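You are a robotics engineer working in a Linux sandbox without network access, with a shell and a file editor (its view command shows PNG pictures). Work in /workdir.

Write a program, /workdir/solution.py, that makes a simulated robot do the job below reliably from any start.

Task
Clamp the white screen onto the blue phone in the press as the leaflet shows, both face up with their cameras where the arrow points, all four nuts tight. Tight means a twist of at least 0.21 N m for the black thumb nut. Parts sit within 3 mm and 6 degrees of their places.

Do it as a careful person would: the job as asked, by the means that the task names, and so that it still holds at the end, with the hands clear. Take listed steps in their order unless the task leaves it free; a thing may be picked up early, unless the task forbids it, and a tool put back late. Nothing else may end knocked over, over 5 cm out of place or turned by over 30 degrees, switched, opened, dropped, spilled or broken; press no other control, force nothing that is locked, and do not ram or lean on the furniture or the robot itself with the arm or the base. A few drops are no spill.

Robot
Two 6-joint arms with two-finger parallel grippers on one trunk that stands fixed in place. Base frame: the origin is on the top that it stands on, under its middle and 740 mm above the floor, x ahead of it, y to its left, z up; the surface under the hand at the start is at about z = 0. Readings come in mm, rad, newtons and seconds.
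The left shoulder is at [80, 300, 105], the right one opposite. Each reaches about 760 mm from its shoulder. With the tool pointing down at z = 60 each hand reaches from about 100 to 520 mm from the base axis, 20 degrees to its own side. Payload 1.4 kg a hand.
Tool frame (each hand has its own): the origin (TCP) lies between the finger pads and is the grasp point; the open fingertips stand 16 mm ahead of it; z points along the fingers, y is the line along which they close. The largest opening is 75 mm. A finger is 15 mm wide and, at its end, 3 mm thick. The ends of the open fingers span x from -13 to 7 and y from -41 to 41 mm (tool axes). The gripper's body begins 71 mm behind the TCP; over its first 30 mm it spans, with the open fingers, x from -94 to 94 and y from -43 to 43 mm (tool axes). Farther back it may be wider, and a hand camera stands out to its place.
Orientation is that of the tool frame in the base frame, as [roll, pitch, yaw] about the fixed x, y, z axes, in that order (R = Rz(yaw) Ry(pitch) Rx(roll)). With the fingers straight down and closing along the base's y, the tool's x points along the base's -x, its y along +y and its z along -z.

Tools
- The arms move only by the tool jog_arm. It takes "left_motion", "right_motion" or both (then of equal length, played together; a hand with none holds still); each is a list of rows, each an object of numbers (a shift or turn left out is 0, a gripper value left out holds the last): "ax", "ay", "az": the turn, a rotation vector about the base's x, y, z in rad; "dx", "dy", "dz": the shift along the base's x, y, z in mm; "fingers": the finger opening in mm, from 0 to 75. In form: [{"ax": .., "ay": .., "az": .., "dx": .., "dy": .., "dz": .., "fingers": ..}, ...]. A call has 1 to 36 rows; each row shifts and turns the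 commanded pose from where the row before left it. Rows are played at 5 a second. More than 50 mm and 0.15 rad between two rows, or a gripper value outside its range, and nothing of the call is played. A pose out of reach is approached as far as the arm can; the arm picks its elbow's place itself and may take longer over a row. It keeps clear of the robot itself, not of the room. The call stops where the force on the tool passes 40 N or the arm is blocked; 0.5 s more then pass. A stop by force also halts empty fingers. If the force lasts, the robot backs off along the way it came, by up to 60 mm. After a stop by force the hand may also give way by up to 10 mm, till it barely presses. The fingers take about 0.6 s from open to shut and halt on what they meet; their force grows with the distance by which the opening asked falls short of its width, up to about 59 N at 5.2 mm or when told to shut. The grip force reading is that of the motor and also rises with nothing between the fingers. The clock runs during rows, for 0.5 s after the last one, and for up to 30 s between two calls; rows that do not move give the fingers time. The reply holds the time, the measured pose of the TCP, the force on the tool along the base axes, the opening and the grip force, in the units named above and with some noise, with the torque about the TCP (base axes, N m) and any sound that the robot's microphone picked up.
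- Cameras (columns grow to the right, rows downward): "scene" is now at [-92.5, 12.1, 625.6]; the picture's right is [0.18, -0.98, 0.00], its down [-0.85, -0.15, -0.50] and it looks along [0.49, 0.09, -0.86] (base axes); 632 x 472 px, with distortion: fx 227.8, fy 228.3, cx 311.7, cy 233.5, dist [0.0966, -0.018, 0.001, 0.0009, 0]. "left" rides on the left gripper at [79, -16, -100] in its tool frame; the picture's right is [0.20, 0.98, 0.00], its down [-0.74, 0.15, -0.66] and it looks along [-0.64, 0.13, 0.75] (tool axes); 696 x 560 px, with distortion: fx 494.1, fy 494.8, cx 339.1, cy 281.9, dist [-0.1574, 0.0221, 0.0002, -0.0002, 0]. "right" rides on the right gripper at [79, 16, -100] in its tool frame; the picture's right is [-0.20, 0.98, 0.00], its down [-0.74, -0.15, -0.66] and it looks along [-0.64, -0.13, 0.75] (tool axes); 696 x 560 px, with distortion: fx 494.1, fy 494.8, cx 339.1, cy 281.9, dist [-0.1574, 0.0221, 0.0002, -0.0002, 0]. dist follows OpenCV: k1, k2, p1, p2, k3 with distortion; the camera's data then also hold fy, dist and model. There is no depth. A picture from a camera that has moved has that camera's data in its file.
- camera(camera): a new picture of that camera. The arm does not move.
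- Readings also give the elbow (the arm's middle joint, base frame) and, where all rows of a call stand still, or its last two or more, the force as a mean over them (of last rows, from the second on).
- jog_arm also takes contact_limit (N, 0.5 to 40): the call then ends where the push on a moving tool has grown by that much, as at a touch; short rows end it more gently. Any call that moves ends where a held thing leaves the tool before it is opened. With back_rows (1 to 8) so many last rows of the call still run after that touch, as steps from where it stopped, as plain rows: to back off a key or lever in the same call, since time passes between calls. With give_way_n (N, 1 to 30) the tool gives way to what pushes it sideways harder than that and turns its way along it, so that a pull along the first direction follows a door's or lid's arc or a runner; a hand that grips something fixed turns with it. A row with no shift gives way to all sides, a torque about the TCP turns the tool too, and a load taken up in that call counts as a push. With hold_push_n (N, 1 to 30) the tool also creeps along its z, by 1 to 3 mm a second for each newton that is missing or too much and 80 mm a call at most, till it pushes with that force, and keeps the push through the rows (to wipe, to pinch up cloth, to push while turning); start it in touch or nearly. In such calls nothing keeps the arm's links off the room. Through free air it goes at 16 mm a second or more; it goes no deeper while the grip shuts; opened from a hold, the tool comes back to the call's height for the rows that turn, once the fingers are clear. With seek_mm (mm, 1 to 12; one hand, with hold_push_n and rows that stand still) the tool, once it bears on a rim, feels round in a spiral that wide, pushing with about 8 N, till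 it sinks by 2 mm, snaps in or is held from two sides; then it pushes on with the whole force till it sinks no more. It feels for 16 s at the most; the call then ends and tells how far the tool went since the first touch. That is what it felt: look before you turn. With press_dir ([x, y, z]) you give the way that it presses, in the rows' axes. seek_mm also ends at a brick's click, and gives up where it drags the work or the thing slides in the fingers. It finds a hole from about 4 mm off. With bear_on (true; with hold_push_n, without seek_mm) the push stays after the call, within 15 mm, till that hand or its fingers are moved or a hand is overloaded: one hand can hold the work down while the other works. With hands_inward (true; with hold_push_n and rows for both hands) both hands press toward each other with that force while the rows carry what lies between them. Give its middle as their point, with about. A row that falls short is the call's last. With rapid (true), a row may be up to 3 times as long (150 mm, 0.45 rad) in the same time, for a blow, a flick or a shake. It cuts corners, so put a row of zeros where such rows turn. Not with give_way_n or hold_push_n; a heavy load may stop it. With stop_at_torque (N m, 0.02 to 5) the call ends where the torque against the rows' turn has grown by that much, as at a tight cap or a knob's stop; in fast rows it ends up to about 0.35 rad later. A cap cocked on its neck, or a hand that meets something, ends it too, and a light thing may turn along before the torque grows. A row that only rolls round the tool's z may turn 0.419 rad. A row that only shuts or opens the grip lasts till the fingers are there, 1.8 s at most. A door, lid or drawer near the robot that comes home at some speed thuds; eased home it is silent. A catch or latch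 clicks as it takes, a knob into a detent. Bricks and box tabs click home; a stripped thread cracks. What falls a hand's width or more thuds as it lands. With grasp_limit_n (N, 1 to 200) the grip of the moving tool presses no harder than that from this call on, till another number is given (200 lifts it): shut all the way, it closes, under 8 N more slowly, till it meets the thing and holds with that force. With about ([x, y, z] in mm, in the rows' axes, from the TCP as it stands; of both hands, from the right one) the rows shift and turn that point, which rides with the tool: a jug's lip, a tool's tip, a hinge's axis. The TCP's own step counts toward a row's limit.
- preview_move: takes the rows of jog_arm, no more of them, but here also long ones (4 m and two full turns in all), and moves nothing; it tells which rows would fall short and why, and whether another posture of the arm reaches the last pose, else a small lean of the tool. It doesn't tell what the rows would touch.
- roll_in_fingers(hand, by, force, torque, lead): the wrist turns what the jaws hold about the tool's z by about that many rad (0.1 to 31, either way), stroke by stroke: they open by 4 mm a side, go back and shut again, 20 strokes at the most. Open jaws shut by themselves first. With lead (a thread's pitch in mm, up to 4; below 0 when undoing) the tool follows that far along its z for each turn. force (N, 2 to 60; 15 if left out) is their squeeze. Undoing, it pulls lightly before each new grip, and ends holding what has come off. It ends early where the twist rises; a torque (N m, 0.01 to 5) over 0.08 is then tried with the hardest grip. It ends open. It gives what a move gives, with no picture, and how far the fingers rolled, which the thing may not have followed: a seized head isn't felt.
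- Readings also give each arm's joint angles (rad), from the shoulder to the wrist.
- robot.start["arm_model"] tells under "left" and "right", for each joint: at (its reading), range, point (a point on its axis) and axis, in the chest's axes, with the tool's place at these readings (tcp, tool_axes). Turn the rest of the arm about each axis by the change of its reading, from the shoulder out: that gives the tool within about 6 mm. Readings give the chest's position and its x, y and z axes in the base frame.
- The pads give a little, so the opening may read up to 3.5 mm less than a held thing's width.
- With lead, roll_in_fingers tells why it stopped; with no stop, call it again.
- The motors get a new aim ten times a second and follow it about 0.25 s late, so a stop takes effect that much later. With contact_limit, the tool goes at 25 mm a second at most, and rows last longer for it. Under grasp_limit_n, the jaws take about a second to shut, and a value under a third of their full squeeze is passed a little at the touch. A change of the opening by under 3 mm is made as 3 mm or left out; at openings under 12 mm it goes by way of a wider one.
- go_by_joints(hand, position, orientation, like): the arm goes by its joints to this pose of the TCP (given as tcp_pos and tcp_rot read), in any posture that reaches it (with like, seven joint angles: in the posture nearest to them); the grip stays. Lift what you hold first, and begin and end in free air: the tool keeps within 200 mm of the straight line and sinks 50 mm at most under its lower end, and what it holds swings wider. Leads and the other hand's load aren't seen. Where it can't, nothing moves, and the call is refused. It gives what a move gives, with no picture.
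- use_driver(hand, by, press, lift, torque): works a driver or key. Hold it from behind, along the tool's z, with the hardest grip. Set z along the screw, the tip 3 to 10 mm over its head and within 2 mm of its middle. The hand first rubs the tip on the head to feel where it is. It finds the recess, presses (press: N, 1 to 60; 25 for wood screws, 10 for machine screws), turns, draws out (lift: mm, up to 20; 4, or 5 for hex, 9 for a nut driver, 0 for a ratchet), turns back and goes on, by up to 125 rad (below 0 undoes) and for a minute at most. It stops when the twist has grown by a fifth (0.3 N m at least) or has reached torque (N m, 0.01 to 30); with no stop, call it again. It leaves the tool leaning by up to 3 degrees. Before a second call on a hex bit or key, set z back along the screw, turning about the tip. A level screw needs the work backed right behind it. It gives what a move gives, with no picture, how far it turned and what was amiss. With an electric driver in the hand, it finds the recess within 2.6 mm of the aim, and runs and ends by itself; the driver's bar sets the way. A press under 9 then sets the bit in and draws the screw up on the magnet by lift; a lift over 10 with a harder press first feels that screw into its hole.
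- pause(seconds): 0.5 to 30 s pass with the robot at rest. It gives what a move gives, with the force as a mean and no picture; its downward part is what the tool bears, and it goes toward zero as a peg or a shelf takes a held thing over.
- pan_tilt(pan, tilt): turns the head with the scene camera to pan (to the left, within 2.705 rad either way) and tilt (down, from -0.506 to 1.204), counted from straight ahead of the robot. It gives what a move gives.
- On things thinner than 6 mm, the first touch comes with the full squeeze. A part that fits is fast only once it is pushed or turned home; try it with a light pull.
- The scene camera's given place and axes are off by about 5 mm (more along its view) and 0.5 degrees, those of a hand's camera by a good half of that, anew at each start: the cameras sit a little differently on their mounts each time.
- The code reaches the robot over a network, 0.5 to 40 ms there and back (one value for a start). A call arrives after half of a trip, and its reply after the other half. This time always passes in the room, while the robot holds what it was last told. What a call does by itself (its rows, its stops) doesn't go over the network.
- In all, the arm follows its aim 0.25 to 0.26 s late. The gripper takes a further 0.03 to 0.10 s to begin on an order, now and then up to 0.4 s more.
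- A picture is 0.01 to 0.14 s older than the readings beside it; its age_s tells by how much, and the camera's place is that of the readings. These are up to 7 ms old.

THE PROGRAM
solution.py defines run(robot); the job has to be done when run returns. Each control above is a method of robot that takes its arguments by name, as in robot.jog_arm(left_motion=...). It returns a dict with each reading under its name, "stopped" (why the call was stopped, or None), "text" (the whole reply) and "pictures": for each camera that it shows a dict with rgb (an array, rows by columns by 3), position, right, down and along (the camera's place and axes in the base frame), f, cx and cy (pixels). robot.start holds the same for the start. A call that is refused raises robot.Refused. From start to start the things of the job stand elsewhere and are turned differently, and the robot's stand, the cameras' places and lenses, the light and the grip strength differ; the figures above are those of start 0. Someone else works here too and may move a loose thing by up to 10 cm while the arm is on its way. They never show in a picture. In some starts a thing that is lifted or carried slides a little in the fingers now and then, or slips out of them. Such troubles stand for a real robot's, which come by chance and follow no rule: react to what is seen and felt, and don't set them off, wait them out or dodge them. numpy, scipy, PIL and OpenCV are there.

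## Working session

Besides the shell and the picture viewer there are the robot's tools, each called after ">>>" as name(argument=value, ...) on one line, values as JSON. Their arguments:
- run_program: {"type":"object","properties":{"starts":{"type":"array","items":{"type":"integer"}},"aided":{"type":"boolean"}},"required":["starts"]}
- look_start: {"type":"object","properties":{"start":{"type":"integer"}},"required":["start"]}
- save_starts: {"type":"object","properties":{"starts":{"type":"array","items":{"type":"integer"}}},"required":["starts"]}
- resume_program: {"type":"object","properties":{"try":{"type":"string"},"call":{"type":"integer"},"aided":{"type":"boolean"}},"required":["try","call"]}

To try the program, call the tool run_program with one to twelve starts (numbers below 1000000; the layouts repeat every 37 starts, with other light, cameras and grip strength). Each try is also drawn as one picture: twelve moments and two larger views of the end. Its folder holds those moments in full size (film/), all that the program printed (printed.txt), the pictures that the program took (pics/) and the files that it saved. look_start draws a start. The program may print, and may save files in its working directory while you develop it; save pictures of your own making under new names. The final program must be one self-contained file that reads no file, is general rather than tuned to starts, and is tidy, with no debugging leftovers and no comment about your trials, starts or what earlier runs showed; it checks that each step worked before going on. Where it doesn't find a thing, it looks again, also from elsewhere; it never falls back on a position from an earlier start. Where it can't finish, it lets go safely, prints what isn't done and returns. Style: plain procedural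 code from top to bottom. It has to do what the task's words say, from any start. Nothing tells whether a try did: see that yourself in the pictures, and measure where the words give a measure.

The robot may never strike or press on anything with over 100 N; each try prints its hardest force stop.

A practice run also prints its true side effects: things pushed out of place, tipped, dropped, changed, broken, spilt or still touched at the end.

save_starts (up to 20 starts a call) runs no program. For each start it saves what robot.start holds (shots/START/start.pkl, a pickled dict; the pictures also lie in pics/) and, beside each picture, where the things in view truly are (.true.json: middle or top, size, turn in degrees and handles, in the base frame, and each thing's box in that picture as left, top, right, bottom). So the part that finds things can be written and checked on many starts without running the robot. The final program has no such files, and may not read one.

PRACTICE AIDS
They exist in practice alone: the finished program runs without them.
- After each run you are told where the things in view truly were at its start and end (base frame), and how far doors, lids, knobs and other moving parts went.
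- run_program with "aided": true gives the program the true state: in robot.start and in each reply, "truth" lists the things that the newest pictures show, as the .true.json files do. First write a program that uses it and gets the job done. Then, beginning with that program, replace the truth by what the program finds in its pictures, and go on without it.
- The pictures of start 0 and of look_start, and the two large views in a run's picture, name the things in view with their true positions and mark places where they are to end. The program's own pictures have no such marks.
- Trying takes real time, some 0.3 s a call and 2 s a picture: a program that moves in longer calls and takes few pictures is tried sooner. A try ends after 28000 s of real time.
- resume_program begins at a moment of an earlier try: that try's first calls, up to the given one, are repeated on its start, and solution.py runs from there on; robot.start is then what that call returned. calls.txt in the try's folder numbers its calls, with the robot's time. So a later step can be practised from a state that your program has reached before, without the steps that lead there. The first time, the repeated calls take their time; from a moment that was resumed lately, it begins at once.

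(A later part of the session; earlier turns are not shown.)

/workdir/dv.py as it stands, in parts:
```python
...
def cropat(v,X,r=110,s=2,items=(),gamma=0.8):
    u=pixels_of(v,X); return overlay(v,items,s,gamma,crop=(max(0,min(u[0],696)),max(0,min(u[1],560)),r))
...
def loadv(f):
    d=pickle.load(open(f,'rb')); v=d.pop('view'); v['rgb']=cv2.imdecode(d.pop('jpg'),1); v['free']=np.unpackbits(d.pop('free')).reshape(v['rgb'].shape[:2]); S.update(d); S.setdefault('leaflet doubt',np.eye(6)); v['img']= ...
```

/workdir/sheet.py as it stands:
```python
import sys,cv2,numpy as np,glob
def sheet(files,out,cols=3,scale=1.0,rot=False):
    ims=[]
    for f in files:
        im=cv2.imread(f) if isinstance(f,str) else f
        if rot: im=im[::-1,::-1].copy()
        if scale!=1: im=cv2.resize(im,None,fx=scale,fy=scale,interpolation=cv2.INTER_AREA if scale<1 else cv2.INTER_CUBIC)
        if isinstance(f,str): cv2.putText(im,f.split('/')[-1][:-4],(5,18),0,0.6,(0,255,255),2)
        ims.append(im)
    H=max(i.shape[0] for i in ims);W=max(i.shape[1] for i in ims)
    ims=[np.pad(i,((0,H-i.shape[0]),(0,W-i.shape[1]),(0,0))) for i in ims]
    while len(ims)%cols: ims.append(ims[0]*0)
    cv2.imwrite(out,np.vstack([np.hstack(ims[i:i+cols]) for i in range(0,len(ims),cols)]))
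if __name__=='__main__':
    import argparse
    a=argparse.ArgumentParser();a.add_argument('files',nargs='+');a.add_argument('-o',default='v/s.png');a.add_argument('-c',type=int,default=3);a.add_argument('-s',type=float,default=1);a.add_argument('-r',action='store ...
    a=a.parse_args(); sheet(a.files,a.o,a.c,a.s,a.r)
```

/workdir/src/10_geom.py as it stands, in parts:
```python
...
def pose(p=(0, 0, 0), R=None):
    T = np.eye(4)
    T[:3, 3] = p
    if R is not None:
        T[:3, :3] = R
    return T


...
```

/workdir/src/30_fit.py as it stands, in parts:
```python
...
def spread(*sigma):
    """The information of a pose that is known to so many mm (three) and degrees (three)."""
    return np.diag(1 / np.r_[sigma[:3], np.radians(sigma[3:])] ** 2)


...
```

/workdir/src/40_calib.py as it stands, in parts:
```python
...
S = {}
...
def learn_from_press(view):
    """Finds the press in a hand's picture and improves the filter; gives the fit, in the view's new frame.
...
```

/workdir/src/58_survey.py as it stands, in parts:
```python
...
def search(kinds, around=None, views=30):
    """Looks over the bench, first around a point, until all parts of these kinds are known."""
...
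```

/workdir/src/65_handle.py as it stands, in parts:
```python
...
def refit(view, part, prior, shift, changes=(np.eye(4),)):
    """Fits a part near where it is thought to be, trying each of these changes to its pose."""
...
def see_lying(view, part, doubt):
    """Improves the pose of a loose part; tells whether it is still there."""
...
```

```bash
cd /workdir && sed -n '/^\[367 /,/^\[378 /p;/^\[412 /,/^\[424 /p' runs/030_start3/log.txt | grep -v "press right\|press left" | cut -c1-140; echo; sed -n '/^\[272 /,/^\[276 /p;/^\[332 /,/^\[335 /p;/^\[455 /,/^\[458 /p' runs/030_start1/log.txt | grep -v "press right\|press left" | cut -c1-140; sed -n '/^\[256 /,/^\[315 /p' runs/030_start0/log.txt | grep -v "press right\|press left\|settle" | cut -c1-120
```

```text
[367 p104]  refit spring 0.85 224 d [ 0.8 -1.2  0.4  0.  -0.5 -0. ]
[367 p104] TAKE True gap 18.5 grip 8.6
[369 p105]  refit spring 0.86 228 d [ 0.  -0.  -0.1  0.3  0.1 -0. ]
[370 p105]   settle True [-0.4 -0.7 -0.1 -0.6 -0.1  0.2] F [1.5 0.9 1.4]
[371 p106]  refit spring 0.84 224 d [-0.   0.   0.   0.1 -0.   0. ]
[373 p106] DROP spring settle press frame (96.3 -35.9 70.2 y-149.8 t0.2) gap 0.0
[373 p106]   settle False [-0.4  0.9 -0.1  0.1  0.   0.1] F [ 0.3 -0.8 -0.3]
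[374 p106]   mv 1 miss [-0.5 -0.2  2.7  0.2 -0.1 -0.1] F [1.3 2.3 8.1]
[375 p107] TRUTH spring [353.0, -275.0, 9.0] tilt 90 press frame [248.  27.   9.]
[375 p107]  refit spring 0.00 0 d [ 1.4 -0.3  0.9  0.   0.  -0. ]
[375 p107]  refit spring 0.41 49 d [-5.5 -2.  -3.6 -8.  -4.1  0.1]
[375 p107]  refit spring 0.70 130 d [-17.5  -0.4  -1.6  -1.   66.   -0.2]
[376 p107]   STOP jog_arm stopped in row 5 (right hand): the force on the tool passed its limit at 53 N (the readings are from after the sto
[376 p107]   mv 1 miss [-0.2 -0.5 24.6  0.6 -1.7 -0. ] F [-2.1  0.7 11.8]
[377 p107]   mv 1 miss [-1.3 -2.  -2.3 -0.7  0.7 -0. ] F [-2.4 -1.9 -1.6]
[379 p108] PUT False
[379 p108] PUT False
[379 p108] PUT False
[381 p108] FORGET spring
[381 p108] RID None
[383 p109] spot nut0.99@375,-206 spring0.97@224,-255 spring1.00@279,-193
[385 p110] spot nut0.99@167,-135 nut1.00@376,-205 spring1.00@225,-254 spring0.99@262,-377
[387 p111] spot nut1.00@167,-137 nut0.97@376,-206 spring0.96@357,-269 spring1.00@280,-192
[387 p111] SEARCH True ['(357.3 -269.2 7.1 y54.2 t90.3)']
[387 p111] PLAN spring right slot tool_across cost 2.8 seat [0.0, 0.0, 3.14, 0.77, 0.0] gap 29 at (357.3 -269.2 7.1 y54.2 t90.3)
[389 p112]  refit nut 1.00 225 d [ 1.5 -0.2  0.9 -0.1 -0.   0. ]
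[389 p112]  refit spring 0.86 193 d [ 0.2  0.1  0.8 -0.  -0.  -0. ]
[389 p112]  refit spring 0.86 270 d [-2.5  0.3  0.5 -0.4 -0.  -0. ]
[390 p112]   settle True [ 0.6  0.7  1.4 -0.  -0.2  0.1] F [ 0.  -1.4  1.5]
[391 p113]  refit spring 0.72 243 d [ 0.2 -0.5 -0.5  0.  -0.3 -0. ]
[392 p113]   settle True [ 0.1  0.7  1.4  0.  -0.1  0.2] F [-0.7 -0.9  1.1]
[393 p113]   mv 1 miss [ 0.9 -0.4 -0.4  0.2 -0.3 -0.1] F [ 0.1 -0.6  1.3]
[396 p114]  refit spring 0.74 185 d [ 0.3 -0.1  0.1  0.4  0.1 -0.4]
[396 p114] TAKE True gap 15.7 grip 6.9
[400 p114]   STOP jog_arm stopped in row 2 (right hand): the force on the tool changed by as much as was asked; the commanded pose now lies 
[400 p114]   mv 1 miss [ 0.5  0.2 25.2  0.7  0.2  0.2] F [ 1.  -0.9  1.8]
[402 p114] LAID
[402 p114] RID None
[402 p114] PLAN spring right slot 1 cost 1.0 seat [0.0, 0.0, 0.0, 0.0, 0.0] gap 35 at (225.0 -254.4 -1.1 y0.0 t0.1)
[404 p115] TRUTH spring [316.0, -240.0, 6.0] tilt 0 press frame [213. -10.   6.]
[404 p115]  refit nut 0.00 0 d [ 0.  0.  0. -0. -0.  0.]
[404 p115]  refit nut 1.00 319 d [ 0.1 -0.5  1.6 -0.  -0.   0. ]
[404 p115]  refit spring 1.00 243 d [-0.9 -1.  -0.7 -0.  -0.   0. ]
[404 p115]  refit spring 0.99 218 d [ 0.4 -0.3  1.3 -0.  -0.   0. ]
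[404 p115]  refit spring 1.00 156 d [ 0.5  1.1 -0.5 -0.   0.  -0. ]
[404 p115]  refit spring 0.99 288 d [-0.4 -0.4  1.3 -0.  -0.  -0. ]
[405 p115]   settle True [-1.   0.6  0.8 -0.   0.  -0.2] F [-0.1 -0.4  1.1]
[406 p116]  refit spring 0.96 320 d [-0.   0.1  0.  -0.   0.   0. ]
[409 p116]   settle True [-1.  -0.4 -0.8  0.1 -0.1  0.3] F [ 1.7 -1.5  0. ]
[410 p116]   mv 1 miss [ 1.   0.3  1.  -0.1 -0.   0.4] F [-0.8 -1.4  0.8]
[413 p117]  refit spring 0.76 186 d [ 1.   0.3 -0.9  2.2  0.2  0. ]
[413 p117] TAKE True gap 17.5 grip 3.7
[415 p118]  refit spring 0.93 228 d [ 0.2 -0.1 -0.2 -0.4 -0.1  0. ]
[416 p118]   settle True [ 0.3  0.6  0.3  0.1 -0.1  0.2] F [-1.4 -2.5 -1. ]
[417 p119]  refit spring 0.94 229 d [-0.   0.1  0.   0.2  0.   0. ]
[419 p119] DROP spring settle press frame (98.6 -34.8 72.0 y-179.9 t0.1) gap 9.7
[419 p119]   settle False [ 0.5 -1.1  1.3  0.1 -0.   0. ] F [2.  0.7 3.3]
[420 p119]   STOP jog_arm stopped in row 5 (right hand): the force on the tool passed its limit at 40 N (the readings are from after the sto
[420 p119]   mv 1 miss [ 0.3 -2.6 11.9 -0.7 -1.6 -0.1] F [-3.1 -1.2  6.1]
[421 p119]   mv 1 miss [-0.6 -0.1  1.6  0.   0.1 -0. ] F [1.2 3.  7.7]
[422 p120] TRUTH spring [292.0, -126.0, 70.0] tilt 26 press frame [ 99. -34.  70.]
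[423 p120] PUT False
[423 p120] PUT False
[423 p120] PUT False
[426 p121]  refit spring 0.19 39 d [ 3.9  0.1  1.8  0.1  1.4 -0. ]
[428 p122]  refit spring 0.48 85 d [ 8.9 -2.1  4.1  0.7  1.  -0. ]
[428 p122] FORGET spring
[428 p122] SITS False spring
[428 p122] RID None
[430 p123] spot nut0.99@167,-136 nut0.87@376,-206 spring0.98@281,-193 spring0.79@294,-128 spring0.99@263,-379
[430 p123] SEARCH True ['(295.0 -128.9 59.2 y-22.0 t21.2)']
[430 p123] PLAN spring right slot 1 cost 2.1 seat [0.0, 0.0, 0.52, 0.39, 0.0] gap 35 at (295.0 -128.9 59.2 y-22.0 t21.2)
[432 p124]  refit nut 1.00 219 d [-1.   1.9 -1.4  0.   0.  -0. ]
[432 p124]  refit spring 1.00 237 d [ 0.2  0.7  0.  -0.  -0.   0. ]
[432 p124]  refit spring 1.00 212 d [-0.5  0.3 -0.6  0.  -0.  -0. ]
[432 p124]  refit spring 0.97 278 d [-6.9  1.9  2.  -0.1  1.2 -0. ]
[434 p124]   settle True [ 0.6 -0.8  0.3  0.  -0.3  0.1] F [ 0.  -0.1  0.8]
[435 p125]  refit spring 0.98 309 d [-0.7  0.3 -0.3  0.   0.1 -0. ]
[436 p125]   settle True [ 0.1 -0.9  0.1  0.2 -0.1 -0. ] F [-0.1 -0.3  1.5]
[437 p125]   mv 1 miss [ 0.5 -0.1  0.3  0.2 -0.1 -0.1] F [ 0.2 -1.2  1.7]
[440 p126]  refit spring 0.84 198 d [ 0.3 -0.1  1.4 -0.  -0.8 -0. ]
[440 p126] TAKE True gap 18.5 grip 6.6
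[442 p127]  refit spring 0.88 208 d [ 0.  -0.  -0.  -0.1 -0.1 -0. ]
[443 p127]   settle True [-0.6  1.   1.   0.3  0.1 -0.4] F [ 0.3 -0.9  1.5]
[444 p128]  refit spring 0.92 216 d [-0.  -0.   0.  -0.1  0.  -0. ]
[447 p128]   settle True [-0.4 -0.2 -0.6 -0.2 -0.2  0.1] F [-0.5 -0.6  2.1]
[448 p128]   mv 1 miss [-0.2  0.  -0.3 -0.2 -0.1  0.1] F [ 0.  -0.2  1. ]
[449 p129]  refit spring 0.87 202 d [-0.2 -0.   0.1 -0.1 -0.  -0.1]
[450 p129]   mv 1 miss [-0.3 -0.1  0.8 -0.1 -0.2  0.1] F [0.6 2.1 3.5]
[450 p129] PUT True
[453 p130]  refit spring 0.82 211 d [ 0.5  0.3  0.1 -0.2 -0.4  0. ]
[453 p130] SITS True spring
[453 p130] PLAN spring right slot 0 cost 1.0 seat [0.0, 0.0, 0.79, 0.0, 0.0] gap 35 at (263.1 -378.9 -0.2 y0.0 t0.0)
[455 p131]  refit nut 0.98 390 d [-0.5 -2.   0.3  0.   0.   0. ]
[455 p131]  refit spring 1.00 291 d [-1.5 -0.   0.3  0.  -0.  -0. ]
[456 p131]   settle True [-0.5 -0.1  1.5 -0.2 -0.   0.1] F [0.2 0.8 0.8]
[457 p132]  refit spring 0.93 310 d [ 0.5 -0.4 -0.   0.  -0.  -0. ]
[458 p132]   settle True [-0.1 -0.4  0.4 -0.3  0.1  0.1] F [-1.2  0.9  1.4]
[459 p132]   mv 1 miss [ 0.2 -0.5  0.5 -0.   0.2 -0. ] F [-0.7  2.   1.8]
[462 p133]  refit spring 0.74 176 d [ 0.5 -0.1 -0.2  0.3  0.4  0. ]
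[462 p133] TAKE True gap 16.4 grip 5.1
[464 p134]  refit spring 0.75 176 d [ 0.4 -0.  -0.2 -0.5 -0.  -0. ]
[465 p134]   settle True [-0.3  0.5  0.4  0.2  0.1 -0. ] F [ 0.  -0.2  1.3]
[466 p135]  refit spring 0.79 186 d [-0.  -0.   0.  -0.2 -0.  -0. ]
[467 p135]   settle True [-0.5  0.4 -0.3  0.2  0.3 -0. ] F [ 0.4 -0.3  0.9]
[468 p135]   mv 1 miss [-0.5 -0.4 -0.6  0.2  0.3 -0.1] F [1.9 1.6 1.8]
[469 p136]  refit spring 0.80 190 d [-0.   0.   0.1  0.4 -0.   0. ]
[470 p136]   mv 1 miss [ 0.5  0.4  0.2  0.   0.3 -0.1] F [-1.8 -1.9  1.7]
[470 p136] PUT True
[473 p137]  refit spring 0.83 223 d [-0.7  0.2  0.   0.2 -0.   0. ]
[473 p137] SITS True spring
[473 p137] PLAN spring right slot 2 cost 1.6 seat [0.0, 0.0, 0.52, 0.26, 0.0] gap 35 at (316.9 -240.1 -1.1 y-77.4 t0.0)
[475 p138]  refit nut 1.00 324 d [ 0.5 -1.7  0.7  0.  -0.   0. ]
[475 p138]  refit spring 1.00 107 d [ 1.1 -1.9 -0.3  0.   0.  -0. ]
[475 p138]  refit spring 1.00 285 d [ 1.9  0.3  0.5  0.  -0.1 -0. ]
[477 p138]   settle True [0.6 0.5 1.1 0.  0.1 0.1] F [-0.6  0.4  0.9]
[478 p139]  refit spring 0.99 326 d [ 0.4 -0.2 -0.1  0.  -0.1  0. ]
[479 p139]   settle True [-0.8 -0.6  0.5  0.1  0.2 -0. ] F [0.9 0.4 0.1]
[480 p139]   mv 1 miss [ 0.4 -0.6  0.9  0.2  0.  -0. ] F [-0.6  0.2  2.1]
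[483 p140]  refit spring 0.87 209 d [ 0.2  0.  -0.2  0.6  0.2  0.2]
[483 p140] TAKE True gap 17.3 grip 4.8
[485 p141]  refit spring 0.91 216 d [ 0.2  0.1 -0.1  0.3  0.1  0.1]
[486 p141]   settle True [-0.  -1.3 -0.7 -0.2 -0.2  0. ] F [1.9 2.6 1. ]
[487 p142]  refit spring 0.92 219 d [-0.   0.   0.   0.1  0.   0. ]
[489 p142]   settle True [-0.1 -0.5 -0.6 -0.2  0.1  0. ] F [2.5 3.  1.1]
[490 p142]   mv 1 miss [-0.4 -1.8  2.  -0.2  0.1 -0.1] F [1.5 3.  3.8]
[491 p143]  refit spring 0.85 205 d [ 0.7 -0.2  1.4 -0.2 -7.9  0.1]
[492 p143]   mv 1 miss [ 0.7 -0.7 -2.   0.2 -0.2  0. ] F [-0.9  0.2 -1.8]
[493 p144]  refit spring 0.86 210 d [ 0.4  0.1 -0.1  0.5 -1.6  0.1]
[494 p144] PUT False
[496 p145]  refit spring 0.93 227 d [-0.  -0.   0.1 -0.  -0.3  0. ]
[497 p145]   settle True [-1.4 -0.9  0.9  0.1  0.3  0.2] F [1.7 1.7 1.5]
[498 p146]  refit spring 0.92 224 d [-0.1  0.   0.2  0.   0.   0. ]
[502 p146]   settle True [-0.   0.2 -0.2  0.2  0.1 -0.1] F [-0.8 -2.5 -1.7]
[503 p146]   mv 1 miss [-0.2  0.  -0.2  0.  -0.  -0.1] F [3.1 5.9 1.9]
[504 p147]  refit spring 0.97 225 d [-1.8  0.   2.3 -0.8  5.9 -0.2]
[505 p147]   mv 1 miss [-0.4  0.2  2.3  0.1 -0.  -0.1] F [3.3 5.2 5.2]
[505 p147] PUT True
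[508 p148]  refit spring 0.83 203 d [-1.   0.8  0.2 -0.2 -0.6  0. ]
[508 p148] SITS True spring
[508 p148] PLAN spring right slot 3 cost 1.7 seat [0.0, 0.0, 1.57, 0.26, 0.0] gap 35 at (281.7 -194.3 -1.0 y0.0 t0.1)
[510 p149]  refit nut 1.00 320 d [-1.1  0.8 -0.  -0.   0.   0. ]
[510 p149]  refit nut 1.00 270 d [ 0.7  0.4  0.2 -0.1 -0.   0. ]
[510 p149]  refit spring 1.00 284 d [-1.5  2.   0.4  0.   0.   0. ]
[511 p149]   settle True [ 1.2 -0.4  0.4 -0.1 -0.3 -0.1] F [ 0.2 -0.8  1.7]
[512 p150]  refit spring 0.98 321 d [-0.4  0.3 -0.1  0.   0.   0. ]
[513 p150]   settle True [ 0.5 -0.8 -0.2 -0.2 -0.3 -0. ] F [ 0.4 -0.5  2.4]
[514 p150]   mv 1 miss [ 0.5 -1.2 -0.  -0.1  0.1 -0.1] F [ 0.4 -1.1  1.5]
[517 p151]  refit spring 0.97 221 d [ 0.1 -0.  -0.1  0.1  0.   0. ]
[517 p151] TAKE True gap 17.1 grip 3.1
[519 p152]  refit spring 0.95 215 d [ 0.2 -0.  -0.3  0.1  0.4  0. ]
[520 p152]   settle True [-0.8  0.8 -1.7 -0.5  0.5  0.6] F [3.8 5.5 1.2]
[521 p153]  refit spring 0.91 207 d [ 0.1 -0.  -0.1  0.  -0.1  0. ]
[523 p153]   settle True [-0.1 -0.   0.1 -0.2  0.2 -0.3] F [4.8 6.5 2.6]
[524 p153]   mv 1 miss [ 0.1 -0.3 -1.   0.1 -0.1 -0.3] F [-3.1 -4.9 -2.6]
[525 p154]  refit spring 0.87 199 d [ 0.2  0.   1.1 -0.3 -4.3 -0.1]
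[526 p154]   mv 1 miss [ 0.5  0.1  0.6  0.3 -0.1 -0.2] F [4.5 5.9 3.1]
[526 p154] PUT True
[529 p155]  refit spring 0.89 210 d [ 0.6 -1.5  0.5  0.1 -0.3  0. ]
[529 p155] SITS True spring
[529 p155] KIND spring True 424
[529 p155] PLAN nut right slot 1 cost 0.0 seat [0.0, 0.0, 5.5, 0.0, 0.0] gap 46 at (211.8 -360.4 1.9 y-0.0 t0.0)
[531 p156]  refit nut 0.98 340 d [ 0.2  0.7 -0.5 -0.  -0.  -0. ]
[532 p156]   settle True [-0.6 -0.5  2.4 -0.2 -0.2 -0.1] F [-0.2  0.8  0.8]
[533 p157]  refit nut 0.99 395 d [-0.1  0.1 -0.2  0.  -0.  -0. ]
[535 p157]   settle True [-0.1 -0.1  0.3  0.1  0.3  0. ] F [ 1.6 -0.4  0.8]
[536 p157]   mv 1 miss [ 0.7  0.1 -0.5 -0.1 -0.2 -0. ] F [-0.8  0.5  0.7]
[539 p158]  refit nut 0.85 272 d [ 0.2  0.  -0.4 -0.2 -0.5 -0. ]
[539 p158] TAKE True gap 28.4 grip 20.7
[541 p159]  refit nut 0.92 297 d [-0.  -0.   0.1  0.2 -0.1 -0. ]
[542 p159]   settle True [-0.7 -1.1  0.4 -0.4  0.   0.2] F [-0.5  0.4  0.2]
[543 p160]  refit nut 0.92 294 d [ 0.1 -0.  -0.1 -0.1 -0.1 -0. ]
[545 p160]   settle True [-0.2 -0.4 -1.1 -0.4  0.2 -0.1] F [ 0.2 -0.3  1.4]
[546 p160]   mv 1 miss [ 0.4  0.2 -1.1 -0.1  0.1 -0.3] F [3.8 2.3 3.2]
[547 p160]   mv 1 miss [-0.1  0.2  1.5  0.2  0.  -0.3] F [ 2.5  1.2 11.5]
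[547 p160] PUT True
[550 p161]  refit nut 0.89 350 d [-0.3 -0.3  0.9  0.2  1.7  0. ]
[550 p161] SITS True nut
[550 p161] PLAN nut right slot 0 cost 0.1 seat [0.0, 0.0, 0.79, 0.0, 0.0] gap 46 at (375.3 -206.3 0.4 y-0.0 t0.1)
[552 p162]  refit nut 0.97 340 d [ 1.  -1.4 -0.3  0.  -0.  -0. ]
[553 p162]   settle True [ 0.4  1.4  1.   0.1  0.3 -0.3] F [-0.8  1.2  2.1]
[554 p163]  refit nut 0.97 389 d [ 0.2 -0.2 -0.4  0.  -0.  -0. ]
[555 p163]   settle True [ 0.3  0.6  0.9  0.2  0.4 -0.3] F [0.2 0.4 2.7]
[556 p163]   mv 1 miss [ 1.   0.2 -0.   0.3 -0.1 -0. ] F [-0.3  0.1  2. ]
[559 p164]  refit nut 0.83 263 d [ 0.9 -0.1 -0.3  0.  -0.5 -0. ]
[559 p164] TAKE True gap 28.6 grip 25.8
[562 p164] DROP nut follow press frame (127.3 48.6 75.0 y-164.6 t1.9) gap 0.0
[562 p164] TRAVEL FAILED right (362.0 -126.5 98.1 y-44.8 t179.5)
[562 p164] PUT False
[562 p164] PUT False
[562 p164] PUT False
[564 p164] FORGET nut
[564 p164] RID None
[566 p165] TRUTH nut [375.0, -182.0, 7.0] tilt 180 press frame [155.  49.   7.]
[566 p165] spot nut1.00@375,-182
[566 p165] SEARCH True []
[566 p165] PLAN nut right slot 0 cost 0.0 seat [0.0, 0.0, 0.79, 0.0, 0.0] gap 46 at (167.7 -138.0 0.5 y-0.1 t0.1)
[568 p166]  refit nut 0.99 386 d [ 0.2 -1.5  0.1  0.   0.  -0. ]
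[568 p166]  refit nut 1.00 347 d [-0.9  1.3 -0.5  0.  -0.  -0. ]
[569 p166]   settle True [-1.5 -0.5 -0.8  0.2  0.2  0.3] F [-0.4 -3.   0.6]
[570 p167]  refit nut 0.97 390 d [-0.3 -0.1 -0.4  0.  -0.  -0. ]
[572 p167]   settle True [-0.1 -0.  -0.3 -0.2  0.1 -0. ] F [-1.2 -2.9 -0.5]
[573 p167]   mv 1 miss [ 0.4  0.6  1.5 -0.1 -0.1 -0. ] F [-0.2  0.2  0.8]
[574 p167]   mv 1 miss [-0.   0.2  0.5 -0.1 -0.1 -0.1] F [1.3 1.6 1.2]
[577 p168]  refit nut 0.80 265 d [ 0.6 -0.  -0.1 -0.3 -0.4  0. ]
[577 p168] TAKE True gap 29.0 grip 24.9
[580 p168] DROP nut follow press frame (108.1 -76.5 86.1 y72.5 t6.4) gap 0.0
[580 p168] TRAVEL FAILED right (359.7 -123.6 99.2 y120.2 t179.6)
[580 p168] PUT False
[580 p168] PUT False
[580 p168] PUT False
[582 p168] FORGET nut
[582 p168] RID None
[584 p169] TRUTH nut [238.0, -140.0, 7.0] tilt 0 press frame [113. -88.   7.]
[584 p169] spot nut1.00@102,-107 nut1.00@237,-140 nut1.00@375,-181
[584 p169] SEARCH True []
[584 p169] PLAN nut right slot 0 cost 0.0 seat [0.0, 0.0, 5.24, 0.0, 0.0] gap 46 at (376.0 -182.3 0.4 y-0.0 t0.1)
[586 p170]  refit nut 0.96 336 d [ 0.2 -0.1 -0.7  0.   0.  -0. ]
[587 p170]   settle True [ 1.4 -0.   0.5  0.1  0.   0.2] F [-0.5  1.1  1.7]
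[588 p171]  refit nut 0.99 399 d [ 0.1 -0.  -0.  -0.  -0.  -0. ]
[589 p171]   settle True [-0.3  0.   0.3  0.   0.2  0.2] F [-0.1  0.7  0.7]
[590 p171]   mv 1 miss [-0.8  0.9  1.5  0.   0.1  0.3] F [ 1.2 -0.7  1.8]
[591 p171]   mv 1 miss [-0.5  0.3  1.1  0.   0.2 -0.1] F [-2.4 -0.7  0.1]
[594 p172]  refit nut 0.89 298 d [-0.2 -0.1 -0.4 -0.2 -0.5  0. ]
[594 p172] TAKE True gap 29.0 grip 20.6
[596 p173]  refit nut 0.94 312 d [ 0.  -0.  -0.  -0.1 -0.1  0. ]
[597 p173]   settle True [-0.3 -0.5 -0.2 -0.4  0.3 -0.3] F [ 0.4  1.1 -0.5]
[598 p174]  refit nut 0.93 310 d [ 0.1 -0.  -0.1 -0.1 -0.1 -0. ]
[601 p174]   settle True [ 0.4 -0.1  0.4 -0.2 -0.2 -0.2] F [-2.  -0.7  0.1]
[602 p174]   mv 1 miss [-0.7 -0.2  0.8 -0.2 -0.2 -0.1] F [0.  0.4 0.9]
[603 p174]   mv 1 miss [ 0.3 -0.5  1.6 -0.1 -0.3 -0.2] F [-1.2 -0.7  1.2]
[603 p174] PUT True
[606 p175]  refit nut 0.80 279 d [-0.5 -0.1 -6.1  0.   0.5  0. ]
[608 p176]  refit nut 0.78 226 d [-0.3 -0.3 -6.3 -0.1 -0.1 -0. ]
< truncated lines 235-1198 >
...g0.99@261,-294
[590 p252] spot nut0.98@328,-312 nut1.00@326,-444 spring0.98@237,11 spring1.00@224,-200 spring0.99@261,-294
[592 p253] spot plate0.93@434,-345
[592 p253] spot plate0.93@434,-345
[592 p253] spot plate0.93@434,-345
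[595 p254] spot phone1.00@385,151 screen0.96@435,-20
[595 p254] spot phone1.00@385,151 screen0.96@435,-20
[595 p254] spot phone1.00@385,151 screen0.96@435,-20
[597 p255] spot phone1.00@385,152 pad0.99@218,291
[597 p255] spot phone1.00@385,152 pad0.99@218,291
[597 p255] spot phone1.00@385,152 pad0.99@218,291
[599 p256] spot nut1.00@82,-104 spring0.99@236,11
[599 p256] spot nut1.00@82,-104 spring0.99@236,11
[599 p256] spot nut1.00@82,-104 spring0.99@236,11
[601 p257] spot nut1.00@191,-390 nut0.99@326,-447 spring0.99@224,-202 spring0.99@260,-295 spring0.99@248,-374
[601 p257] spot nut1.00@191,-390 nut0.99@326,-447 spring0.99@224,-202 spring0.99@260,-295 spring0.99@248,-374
[601 p257] spot nut1.00@191,-390 nut0.99@326,-447 spring0.99@224,-202 spring0.99@260,-295 spring0.99@248,-374
[603 p258] spot phone1.00@385,151 spring0.99@237,13
[603 p258] spot phone1.00@385,151 spring0.99@237,13
[603 p258] spot phone1.00@385,151 spring0.99@237,13
[605 p259] spot 
[605 p259] spot 
[605 p259] spot 
[607 p260] spot plate0.89@436,-353 screen0.71@435,-21 nut1.00@328,-313 spring1.00@237,10 spring0.98@261,-294 spring0.99@249,-373
[607 p260] spot plate0.89@436,-353 screen0.71@435,-21 nut1.00@328,-313 spring1.00@237,10 spring0.98@261,-294 spring0.99@249,-373
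[607 p260] spot plate0.89@436,-353 screen0.71@435,-21 nut1.00@328,-313 spring1.00@237,10 spring0.98@261,-294 spring0.99@249,-373
[609 p261] spot nut1.00@81,-105 nut1.00@327,-314 nut0.99@325,-447 spring0.98@236,11 spring0.99@259,-295 spring0.97@248,-374
[609 p261] spot nut1.00@81,-105 nut1.00@327,-314 nut0.99@325,-447 spring0.98@236,11 spring0.99@259,-295 spring0.97@248,-374
[609 p261] spot nut1.00@81,-105 nut1.00@327,-314 nut0.99@325,-447 spring0.98@236,11 spring0.99@259,-295 spring0.97@248,-374
[612 p262] spot pad1.00@218,289
[612 p262] spot pad1.00@218,289
[612 p262] spot pad1.00@218,289
[615 p263] spot plate0.97@434,-345
[615 p263] spot plate0.97@434,-345
[615 p263] spot plate0.97@434,-345
[615 p263] SEARCH False []
[615 p263] SEARCH False []
[615 p263] SEARCH False []
[617 p264] spot screen0.91@434,-21
[617 p264] spot screen0.91@434,-21
[617 p264] spot screen0.91@434,-21
[619 p265] spot spring1.00@236,12
[619 p265] spot spring1.00@236,12
[619 p265] spot spring1.00@236,12
[621 p266] spot screen0.87@435,-19 spring0.99@236,11
[621 p266] spot screen0.87@435,-19 spring0.99@236,11
[621 p266] spot screen0.87@435,-19 spring0.99@236,11
[623 p267] spot screen0.88@433,-21 phone0.94@386,153 pad0.78@216,303
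[623 p267] spot screen0.88@433,-21 phone0.94@386,153 pad0.78@216,303
[623 p267] spot screen0.88@433,-21 phone0.94@386,153 pad0.78@216,303
[625 p268] spot spring0.99@238,11
[625 p268] spot spring0.99@238,11
[625 p268] spot spring0.99@238,11
[627 p269] spot nut0.96@328,-312 nut1.00@327,-445 spring1.00@236,11 spring1.00@224,-200 spring0.99@261,-294
[627 p269] spot nut0.96@328,-312 nut1.00@327,-445 spring1.00@236,11 spring1.00@224,-200 spring0.99@261,-294
[627 p269] spot nut0.96@328,-312 nut1.00@327,-445 spring1.00@236,11 spring1.00@224,-200 spring0.99@261,-294
[629 p270] spot screen0.90@434,-18 pad0.99@217,290 spring1.00@236,12
[629 p270] spot screen0.90@434,-18 pad0.99@217,290 spring1.00@236,12
[629 p270] spot screen0.90@434,-18 pad0.99@217,290 spring1.00@236,12
[631 p271] spot screen0.88@433,-19 spring0.99@236,12
[631 p271] spot screen0.88@433,-19 spring0.99@236,12
[631 p271] spot screen0.88@433,-19 spring0.99@236,12
[633 p272] spot nut1.00@328,-314 spring1.00@261,-295
[633 p272] spot nut1.00@328,-314 spring1.00@261,-295
[633 p272] spot nut1.00@328,-314 spring1.00@261,-295
[635 p273] spot plate0.96@434,-346 screen0.91@434,-20
[635 p273] spot plate0.96@434,-346 screen0.91@434,-20
[635 p273] spot plate0.96@434,-346 screen0.91@434,-20
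[637 p274] spot phone0.99@385,150 pad0.89@219,289
[637 p274] spot phone0.99@385,150 pad0.89@219,289
[637 p274] spot phone0.99@385,150 pad0.89@219,289
[639 p275] spot spring0.99@236,10 spring0.99@247,-374
[639 p275] spot spring0.99@236,10 spring0.99@247,-374
[639 p275] spot spring0.99@236,10 spring0.99@247,-374
[642 p276] spot phone0.99@386,152
[642 p276] spot phone0.99@386,152
[642 p276] spot phone0.99@386,152
[644 p277] spot nut1.00@83,-104 spring0.99@237,12
[644 p277] spot nut1.00@83,-104 spring0.99@237,12
[644 p277] spot nut1.00@83,-104 spring0.99@237,12
[646 p278] spot phone1.00@386,151 pad1.00@218,290
[646 p278] spot phone1.00@386,151 pad1.00@218,290
[646 p278] spot phone1.00@386,151 pad1.00@218,290
[648 p279] spot plate0.74@439,-353 screen0.92@433,-21 spring1.00@224,-202 spring1.00@260,-295 spring0.99@249,-375
[648 p279] spot plate0.74@439,-353 screen0.92@433,-21 spring1.00@224,-202 spring1.00@260,-295 spring0.99@249,-375
[648 p279] spot plate0.74@439,-353 screen0.92@433,-21 spring1.00@224,-202 spring1.00@260,-295 spring0.99@249,-375
[650 p280] spot nut1.00@82,-105 nut1.00@326,-447 spring0.99@224,-202 spring0.99@260,-295 spring0.99@249,-375
[650 p280] spot nut1.00@82,-105 nut1.00@326,-447 spring0.99@224,-202 spring0.99@260,-295 spring0.99@249,-375
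[650 p280] spot nut1.00@82,-105 nut1.00@326,-447 spring0.99@224,-202 spring0.99@260,-295 spring0.99@249,-375
[652 p281] spot 
[652 p281] spot 
[652 p281] spot 
[655 p282] spot plate0.96@434,-346
[655 p282] spot plate0.96@434,-346
[655 p282] spot plate0.96@434,-346
[657 p283] spot plate0.91@433,-345 nut1.00@191,-389 nut1.00@327,-313 nut0.98@326,-447 spring1.00@260,-295 spring0.99@249,-374
[657 p283] spot plate0.91@433,-345 nut1.00@191,-389 nut1.00@327,-313 nut0.98@326,-447 spring1.00@260,-295 spring0.99@249,-374
[657 p283] spot plate0.91@433,-345 nut1.00@191,-389 nut1.00@327,-313 nut0.98@326,-447 spring1.00@260,-295 spring0.99@249,-374
[657 p283] SEARCH False []
[657 p283] SEARCH False []
[657 p283] SEARCH False []
[659 p284] spot screen0.94@433,-19
[659 p284] spot screen0.94@433,-19
[659 p284] spot screen0.94@433,-19
[661 p285] spot phone0.99@385,152 spring1.00@236,12
[661 p285] spot phone0.99@385,152 spring1.00@236,12
[661 p285] spot phone0.99@385,152 spring1.00@236,12
[663 p286] spot screen0.92@435,-20 spring0.99@238,11
[663 p286] spot screen0.92@435,-20 spring0.99@238,11
[663 p286] spot screen0.92@435,-20 spring0.99@238,11
[665 p287] spot screen0.89@435,-19 spring0.98@236,11
[665 p287] spot screen0.89@435,-19 spring0.98@236,11
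[665 p287] spot screen0.89@435,-19 spring0.98@236,11
[667 p288] spot stop0.73@381,67 spring1.00@224,-200
[667 p288] spot stop0.73@381,67 spring1.00@224,-200
[667 p288] spot stop0.73@381,67 spring1.00@224,-200
[667 p288] SEARCH True ['(381.7 67.4 7.3 y-170.9 t23.9)']
[667 p288] SEARCH True ['(381.7 67.4 7.3 y-170.9 t23.9)']
[667 p288] SEARCH True ['(381.7 67.4 7.3 y-170.9 t23.9)']
[667 p288] PLAN stop left slot None cost 6.5 seat [-6.5, -2.0, 1.57, 0.0, 0.0] gap 45 at (381.7 67.4 7.3 y-170.9 t23.9)
[667 p288] PLAN stop left slot None cost 6.5 seat [-6.5, -2.0, 1.57, 0.0, 0.0] gap 45 at (381.7 67.4 7.3 y-170.9 t23.9)
[667 p288] PLAN stop left slot None cost 6.5 seat [-6.5, -2.0, 1.57, 0.0, 0.0] gap 45 at (381.7 67.4 7.3 y-170.9 t23.9)
[670 p289]  refit phone 1.00 1374 d [ 0.  -0.1 -0.3 -0.2  0.1  0.2]
[670 p289]  refit phone 1.00 1374 d [ 0.  -0.1 -0.3 -0.2  0.1  0.2]
[670 p289]  refit phone 1.00 1374 d [ 0.  -0.1 -0.3 -0.2  0.1  0.2]
[670 p289]  refit screen 0.87 701 d [-1.4 -0.7 -0.3  0.7 -0.4  0.1]
[670 p289]  refit screen 0.87 701 d [-1.4 -0.7 -0.3  0.7 -0.4  0.1]
[670 p289]  refit screen 0.87 701 d [-1.4 -0.7 -0.3  0.7 -0.4  0.1]
[670 p289]  refit stop 0.18 66 d [ 2.1  5.4  1.4  1.8  0.9 -0.9]
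[670 p289]  refit stop 0.18 66 d [ 2.1  5.4  1.4  1.8  0.9 -0.9]
[670 p289]  refit stop 0.18 66 d [ 2.1  5.4  1.4  1.8  0.9 -0.9]
[670 p289] FORGET stop
[670 p289] FORGET stop
[670 p289] FORGET stop
[670 p289] spot plate0.86@436,-350
[670 p289] spot plate0.86@436,-350
[670 p289] spot plate0.86@436,-350
[670 p289] APPROACH FAILED
[670 p289] APPROACH FAILED
[670 p289] APPROACH FAILED
[670 p289] TAKE False gap 46.4 grip 0.0
[670 p289] TAKE False gap 46.4 grip 0.0
[670 p289] TAKE False gap 46.4 grip 0.0
[672 p290] spot phone1.00@385,151 screen0.97@435,-20 nut1.00@329,-311 spring1.00@237,12 spring1.00@225,-199
[672 p290] spot phone1.00@385,151 screen0.97@435,-20 nut1.00@329,-311 spring1.00@237,12 spring1.00@225,-199
[672 p290] spot phone1.00@385,151 screen0.97@435,-20 nut1.00@329,-311 spring1.00@237,12 spring1.00@225,-199
[674 p291] spot phone1.00@385,151
[674 p291] spot phone1.00@385,151
[674 p291] spot phone1.00@385,151
[676 p292] spot screen0.91@433,-20 nut0.94@329,-313 spring0.99@224,-200
[676 p292] spot screen0.91@433,-20 nut0.94@329,-313 spring0.99@224,-200
[676 p292] spot screen0.91@433,-20 nut0.94@329,-313 spring0.99@224,-200
[678 p293] spot screen0.92@433,-20
[678 p293] spot screen0.92@433,-20
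[678 p293] spot screen0.92@433,-20
[680 p294] spot spring0.99@238,12
[680 p294] spot spring0.99@238,12
[680 p294] spot spring0.99@238,12
[682 p295] spot plate0.88@437,-354 nut1.00@328,-314 spring1.00@237,10 spring0.99@260,-295 spring0.95@249,-375
[682 p295] spot plate0.88@437,-354 nut1.00@328,-314 spring1.00@237,10 spring0.99@260,-295 spring0.95@249,-375
[682 p295] spot plate0.88@437,-354 nut1.00@328,-314 spring1.00@237,10 spring0.99@260,-295 spring0.95@249,-375
[684 p296] spot phone0.99@385,149 screen0.90@433,-21 pad0.96@218,286
[684 p296] spot phone0.99@385,149 screen0.90@433,-21 pad0.96@218,286
[684 p296] spot phone0.99@385,149 screen0.90@433,-21 pad0.96@218,286
[686 p297] spot 
[686 p297] spot 
[686 p297] spot 
[688 p298] spot nut1.00@82,-104 spring0.99@236,11
[688 p298] spot nut1.00@82,-104 spring0.99@236,11
[688 p298] spot nut1.00@82,-104 spring0.99@236,11
[691 p299] spot 
[691 p299] spot 
[691 p299] spot 
[693 p300] spot plate0.88@435,-352 nut1.00@328,-314 nut0.93@325,-446 spring1.00@224,-201
[693 p300] spot plate0.88@435,-352 nut1.00@328,-314 nut0.93@325,-446 spring1.00@224,-201
[693 p300] spot plate0.88@435,-352 nut1.00@328,-314 nut0.93@325,-446 spring1.00@224,-201
[695 p301] spot phone1.00@386,150 pad1.00@220,290 stop0.74@410,30 spring1.00@237,11
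[695 p301] spot phone1.00@386,150 pad1.00@220,290 stop0.74@410,30 spring1.00@237,11
[695 p301] spot phone1.00@386,150 pad1.00@220,290 stop0.74@410,30 spring1.00@237,11
[695 p301] SEARCH True ['(410.8 30.4 20.1 y-171.6 t88.8)']
[695 p301] SEARCH True ['(410.8 30.4 20.1 y-171.6 t88.8)']
[695 p301] SEARCH True ['(410.8 30.4 20.1 y-171.6 t88.8)']
[695 p301] PLAN stop left slot tool_across cost 14.2 seat [-6.5, -2.0, 1.57, 0.26, 0.0] gap 39 at (410.8 30.4 20.1 y-171.6 t88.8)
[695 p301] PLAN stop left slot tool_across cost 14.2 seat [-6.5, -2.0, 1.57, 0.26, 0.0] gap 39 at (410.8 30.4 20.1 y-171.6 t88.8)
[695 p301] PLAN stop left slot tool_across cost 14.2 seat [-6.5, -2.0, 1.57, 0.26, 0.0] gap 39 at (410.8 30.4 20.1 y-171.6 t88.8)
[697 p302]  refit screen 0.91 1143 d [-0.4 -0.8  0.1  0.1 -0.   0. ]
[697 p302]  refit screen 0.91 1143 d [-0.4 -0.8  0.1  0.1 -0.   0. ]
[697 p302]  refit screen 0.91 1143 d [-0.4 -0.8  0.1  0.1 -0.   0. ]
[697 p302]  refit stop 0.26 79 d [ 1.   4.5 -1.8  5.  -6.1  4.1]
[697 p302]  refit stop 0.26 79 d [ 1.   4.5 -1.8  5.  -6.1  4.1]
[697 p302]  refit stop 0.26 79 d [ 1.   4.5 -1.8  5.  -6.1  4.1]
[697 p302] FORGET stop
[697 p302] FORGET stop
[697 p302] FORGET stop
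[697 p302] spot screen0.91@433,-20 spring0.95@249,-374
[697 p302] spot screen0.91@433,-20 spring0.95@249,-374
[697 p302] spot screen0.91@433,-20 spring0.95@249,-374
[697 p302] APPROACH FAILED
[697 p302] APPROACH FAILED
[697 p302] APPROACH FAILED
[697 p302] TAKE False gap 38.4 grip 0.1
[697 p302] TAKE False gap 38.4 grip 0.1
[697 p302] TAKE False gap 38.4 grip 0.1
[697 p302] KIND stop False 2256
[697 p302] KIND stop False 2256
[697 p302] KIND stop False 2256
[697 p302] real 2256 0.00 0.00 0.00 0.00
[697 p302] real 2256 0.00 0.00 0.00 0.00
[697 p302] real 2256 0.00 0.00 0.00 0.00
[256 p77] TRUTH screen [402.0, 8.0, 11.0] tilt 18 press frame [14. 77. 11.]
[256 p77] spot screen0.96@402,5 nut0.91@248,-8 nut1.00@234,-110 nut0.98@256,-211 nut0.93@247,-276 spring0.99@171,66 spri
[256 p77] SEARCH True ['(402.3 5.4 7.8 y-88.8 t17.9)']
[256 p77] PLAN screen left slot 0 cost 2.5 seat [0.0, 0.0, 0.0, 0.62, 0.0] gap 75 at (402.3 5.4 7.8 y-88.8 t17.9)
[258 p78]  refit screen 1.00 1116 d [-1.  -0.5  1.5 -0.1  0.   0.1]
[260 p79]  refit screen 0.99 1489 d [ 0.1 -0.6 -0.1 -0.   0.1 -0.1]
[263 p79]   mv 1 miss [ 0.   0.8  1.7 -0.   0.  -0.1] F [ 3.6 -1.   4.2]
[264 p79]   mv 1 miss [-0.1  0.8  1.4  0.  -0.1 -0. ] F [ 5.5 -1.4  4.9]
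[265 p79]   mv 1 miss [-0.4  0.7  4.9 -0.2  0.1  0.1] F [2.1 1.9 7.6]
[268 p79] TAKE False gap 74.8 grip 0.1
[268 p79] PLAN screen right slot 0 cost 3.5 seat [0.0, 0.0, 3.14, 0.62, 0.0] gap 75 at (401.6 6.3 9.5 y-88.9 t18.1)
[271 p80]  refit screen 0.99 1031 d [-2.8  0.6 -0.8  0.2  0.2  0.2]
[273 p81]  refit screen 0.93 1584 d [-0.6 -0.2  0.8  0.1  0.1  0.1]
[275 p81]   mv 1 miss [-0.9 -0.5  2.5  0.  -0.1 -0.1] F [2.8 1.2 0.5]
[276 p81]   mv 1 miss [-0.9 -0.4  1.5  0.  -0.1 -0.1] F [-2.1 -1.5  0.3]
[277 p81]   mv 1 miss [-0.6 -0.3  4.9  0.2  0.2 -0.2] F [-3.6 -2.9  4.8]
[280 p82]  refit screen 0.74 1285 d [ 0.1 -0.3 -0.  -1.2 -1.   2.1]
[280 p82] TAKE True gap 58.1 grip 10.1
[282 p83]  refit screen 0.69 1197 d [ 0.2 -0.1  0.   0.  -0.1  0. ]
[282 p83]  refit screen 0.69 1197 d [ 0.2 -0.1  0.   0.  -0.1  0. ]
[282 p83]  refit screen 0.69 1196 d [ 0.2 -0.1  0.   0.  -0.1  0. ]
[285 p84]  refit screen 0.70 1217 d [-0.  0. -0.  0. -0. -0.]
[285 p84]  refit screen 0.70 1217 d [-0.  0. -0.  0. -0. -0.]
[285 p84]  refit screen 0.70 1217 d [-0.  0. -0.  0. -0. -0.]
[289 p84]   mv 1 miss [ 0.6  0.7  3.7  0.4 -0.3 -0.1] F [-1.9 -2.5  7.8]
[290 p84]   mv 1 miss [ 0.8  0.7  3.8  0.8 -0.3  0. ] F [-0.7 -2.2  7. ]
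[291 p84]   mv 1 miss [ 0.5  1.1  5.1  0.8 -0.4  0.2] F [-2.1 -2.8  9. ]
[291 p84] PUT True
[294 p85]  refit screen 0.97 870 d [-1.2  1.9  3.1  6.3  0.  -0.2]
[296 p86]  refit screen 1.00 579 d [-0.2  1.6  2.7  6.1  0.9  0.1]
[296 p86] SITS False screen
[296 p86] PLAN screen right slot 0 cost 1.0 seat [0.0, 0.0, 3.14, 0.26, 0.0] gap 75 at (326.7 22.3 25.0 y-90.0 t6.2)
[298 p87]  refit nut 0.97 141 d [ 0.5  0.6 -0.6 -0.   0.   0. ]
[298 p87]  refit screen 0.99 1146 d [-1.   0.2 -0.7  0.3 -1.  -0.2]
[300 p88]  refit screen 0.97 1795 d [-0.7 -1.3  0.5  0.1  0.   0.1]
[302 p88]   mv 1 miss [-1.1  0.1 -0.1  0.2  0.3  0.2] F [ 0.8 -1.   1.3]
[303 p88]   mv 1 miss [-0.8 -0.  -0.4  0.1  0.3  0.1] F [-1.6 -1.8  0.4]
[306 p89]  refit screen 0.88 1809 d [ 0.8 -0.1  0.  -0.7 -0.3 -0. ]
[306 p89] TAKE True gap 58.1 grip 14.9
[308 p90]  refit screen 0.88 1814 d [ 0.  0.  0. -0. -0.  0.]
[311 p91]  refit screen 0.95 1952 d [ 0.3 -0.   0.3  0.  -0.1  0. ]
[314 p91]   mv 1 miss [ 0.5 -0.5 -0.2 -0.1  0.  -0. ] F [0.3 0.5 0.6]
[315 p91]   mv 1 miss [ 0.2 -0.   0.4 -0.1  0.1  0. ] F [-1.1 -1.9  2.6]
```

```bash
cd /workdir && cat > lg.sh <<'E'
#!/bin/bash
# lg.sh RUN from to [pattern] [lines] [width]
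awk -v a=$2 -v b=$3 '{n=substr($1,2)+0} n>=a && n<=b' runs/$1/log.txt | grep -E "${4:-.}" | sed 's/press frame/P/; s/\.0\b//g; s/  */ /g' | cut -c1-${6:-110} | head -${5:-25}
E
chmod +x lg.sh
cat > t64.py <<'E'
from dv import *
import re
FLIP=pose((0,0,14),[[0,1,0],[1,0,0],[0,0,-1]])
for d in sorted(glob.glob('runs/030_*'))+sorted(glob.glob('runs/028_*'))[:5]:
    L=open(d+'/log.txt').read().split('\n'); out=[]
    for k,l in enumerate(L):
        if 'PLAN stop' in l and 'None' not in l.split('PLAN stop')[1][:6]:
            p=int(l.split(']')[0].split('p')[1]); at=np.array(list(map(float,re.search(r'at \((\S+) (\S+) (\S+)',l).groups())))
            r=[]
            for n in (p+1,p+2):
                try: v=loadv(f'{d}/st/p{n}.pkl')
                except: continue
                c=[q for q in S['parts'] if q['kind']=='stop' and np.linalg.norm(q['T'][:3,3]-at)<12]
                if not c or S['held'] is not None: continue
                learn_from_press(v); q=c[0]
                if not see_lying(v,q,6): r.append('-'); break
                m=[refit(v,q,spread(2,2,2,2,2,2),4,[F])['match'] for F in (np.eye(4),FLIP)]
                r.append('%.2f/%+.2f'%(m[0],m[1]-m[0]))
            if r!=['-']: out.append('%d,%d:'%tuple(at[:2])+' '.join(r))
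    print(d[5:],' | '.join(out))
E
python t64.py 2>&1 | cut -c1-420 | head -12
cat > t65.py <<'E'
from dv import *
ims=[]
for n in (102,130,188,215):
    v=loadv(f'runs/030_start1/st/p{n}.pkl'); ims.append(cropat(v,np.array([404,-28,12.]),100,1.6,gamma=0.6))
sheet(ims,'v/s.png',4)
E
python t65.py
```

```text
030_start0 359,253:0.99/-0.21 0.99/-0.20 | 178,-27:0.97/-0.15 0.95/-0.15 | 180,169:0.96/-0.13 0.97/-0.14 | 351,28:0.84/+0.16 0.86/+0.14 | 180,-4:0.88/+0.11 0.89/+0.11 | 299,20:1.00/-0.02 0.99/+0.01 | 553,246:0.95/-0.11 0.84/-0.09 | 314,227:0.94/-0.12 0.93/-0.10 | 322,207:0.96/-0.13 0.97/-0.13
030_start1 217,-51:1.00/-0.16 0.99/-0.20 | 446,-137:0.98/-0.15 0.95/-0.16 | 247,-124:0.95/-0.16 0.97/-0.14 | 314,-50:0.99/-0.17 1.00/-0.09 | 309,-90:1.00/-0.31 0.99/-0.28 | 99,6:0.92/-0.10 0.96/-0.12
030_start2 168,48:0.99/-0.15 0.99/-0.16 | 297,372:0.99/-0.14 0.97/-0.14 | 195,247:0.96/-0.10 0.99/-0.15 | 304,52:0.85/+0.14 0.85/+0.15 | 340,75:0.86/+0.14 0.84/+0.16 | 211,20:0.89/+0.06 0.88/+0.08 | 404,145:0.89/-0.14 0.91/-0.17
030_start3 213,-34:0.99/-0.14 1.00/-0.16 | 144,-44:0.95/-0.11 0.97/-0.12 | 192,17:1.00/-0.15 0.98/-0.14 | 175,106:1.00/-0.14 0.98/-0.13 | 474,-138:0.96/-0.16 0.98/-0.14 | 235,-41:0.96/-0.15 1.00/-0.17
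028_start13 197,151:1.00/-0.14 1.00/-0.20 | 270,305:0.96/-0.14 0.97/-0.14 | 269,231:0.98/-0.17 0.98/-0.19 | 232,-56:0.93/-0.11 0.98/-0.14
028_start16 264,85:0.99/-0.16 0.98/-0.14 | 160,88:0.94/-0.14 0.95/-0.14 | 92,50:0.96/-0.15 0.92/-0.14 | 251,-99:0.92/-0.22 0.96/-0.17
028_start17 189,-124:0.93/-0.12 0.95/-0.17 | 116,-115:1.00/-0.12 1.00/-0.16 | 493,90:1.00/-0.17 0.98/-0.19 | 340,189:0.99/-0.13 1.00/-0.15
028_start18 420,-57:0.99/-0.14 0.99/-0.19 | 220,86:1.00/-0.14 0.99/-0.13 | 254,162:0.96/-0.15 0.95/-0.16 | 52,130:0.98/-0.14 1.00/-0.21
028_start21 235,36:0.95/-0.11 0.99/-0.13 | 195,89:1.00/-0.13 0.98/-0.13 | 233,175:1.00/-0.14 0.98/-0.13 | 525,148:0.99/-0.20 0.98/-0.19
```

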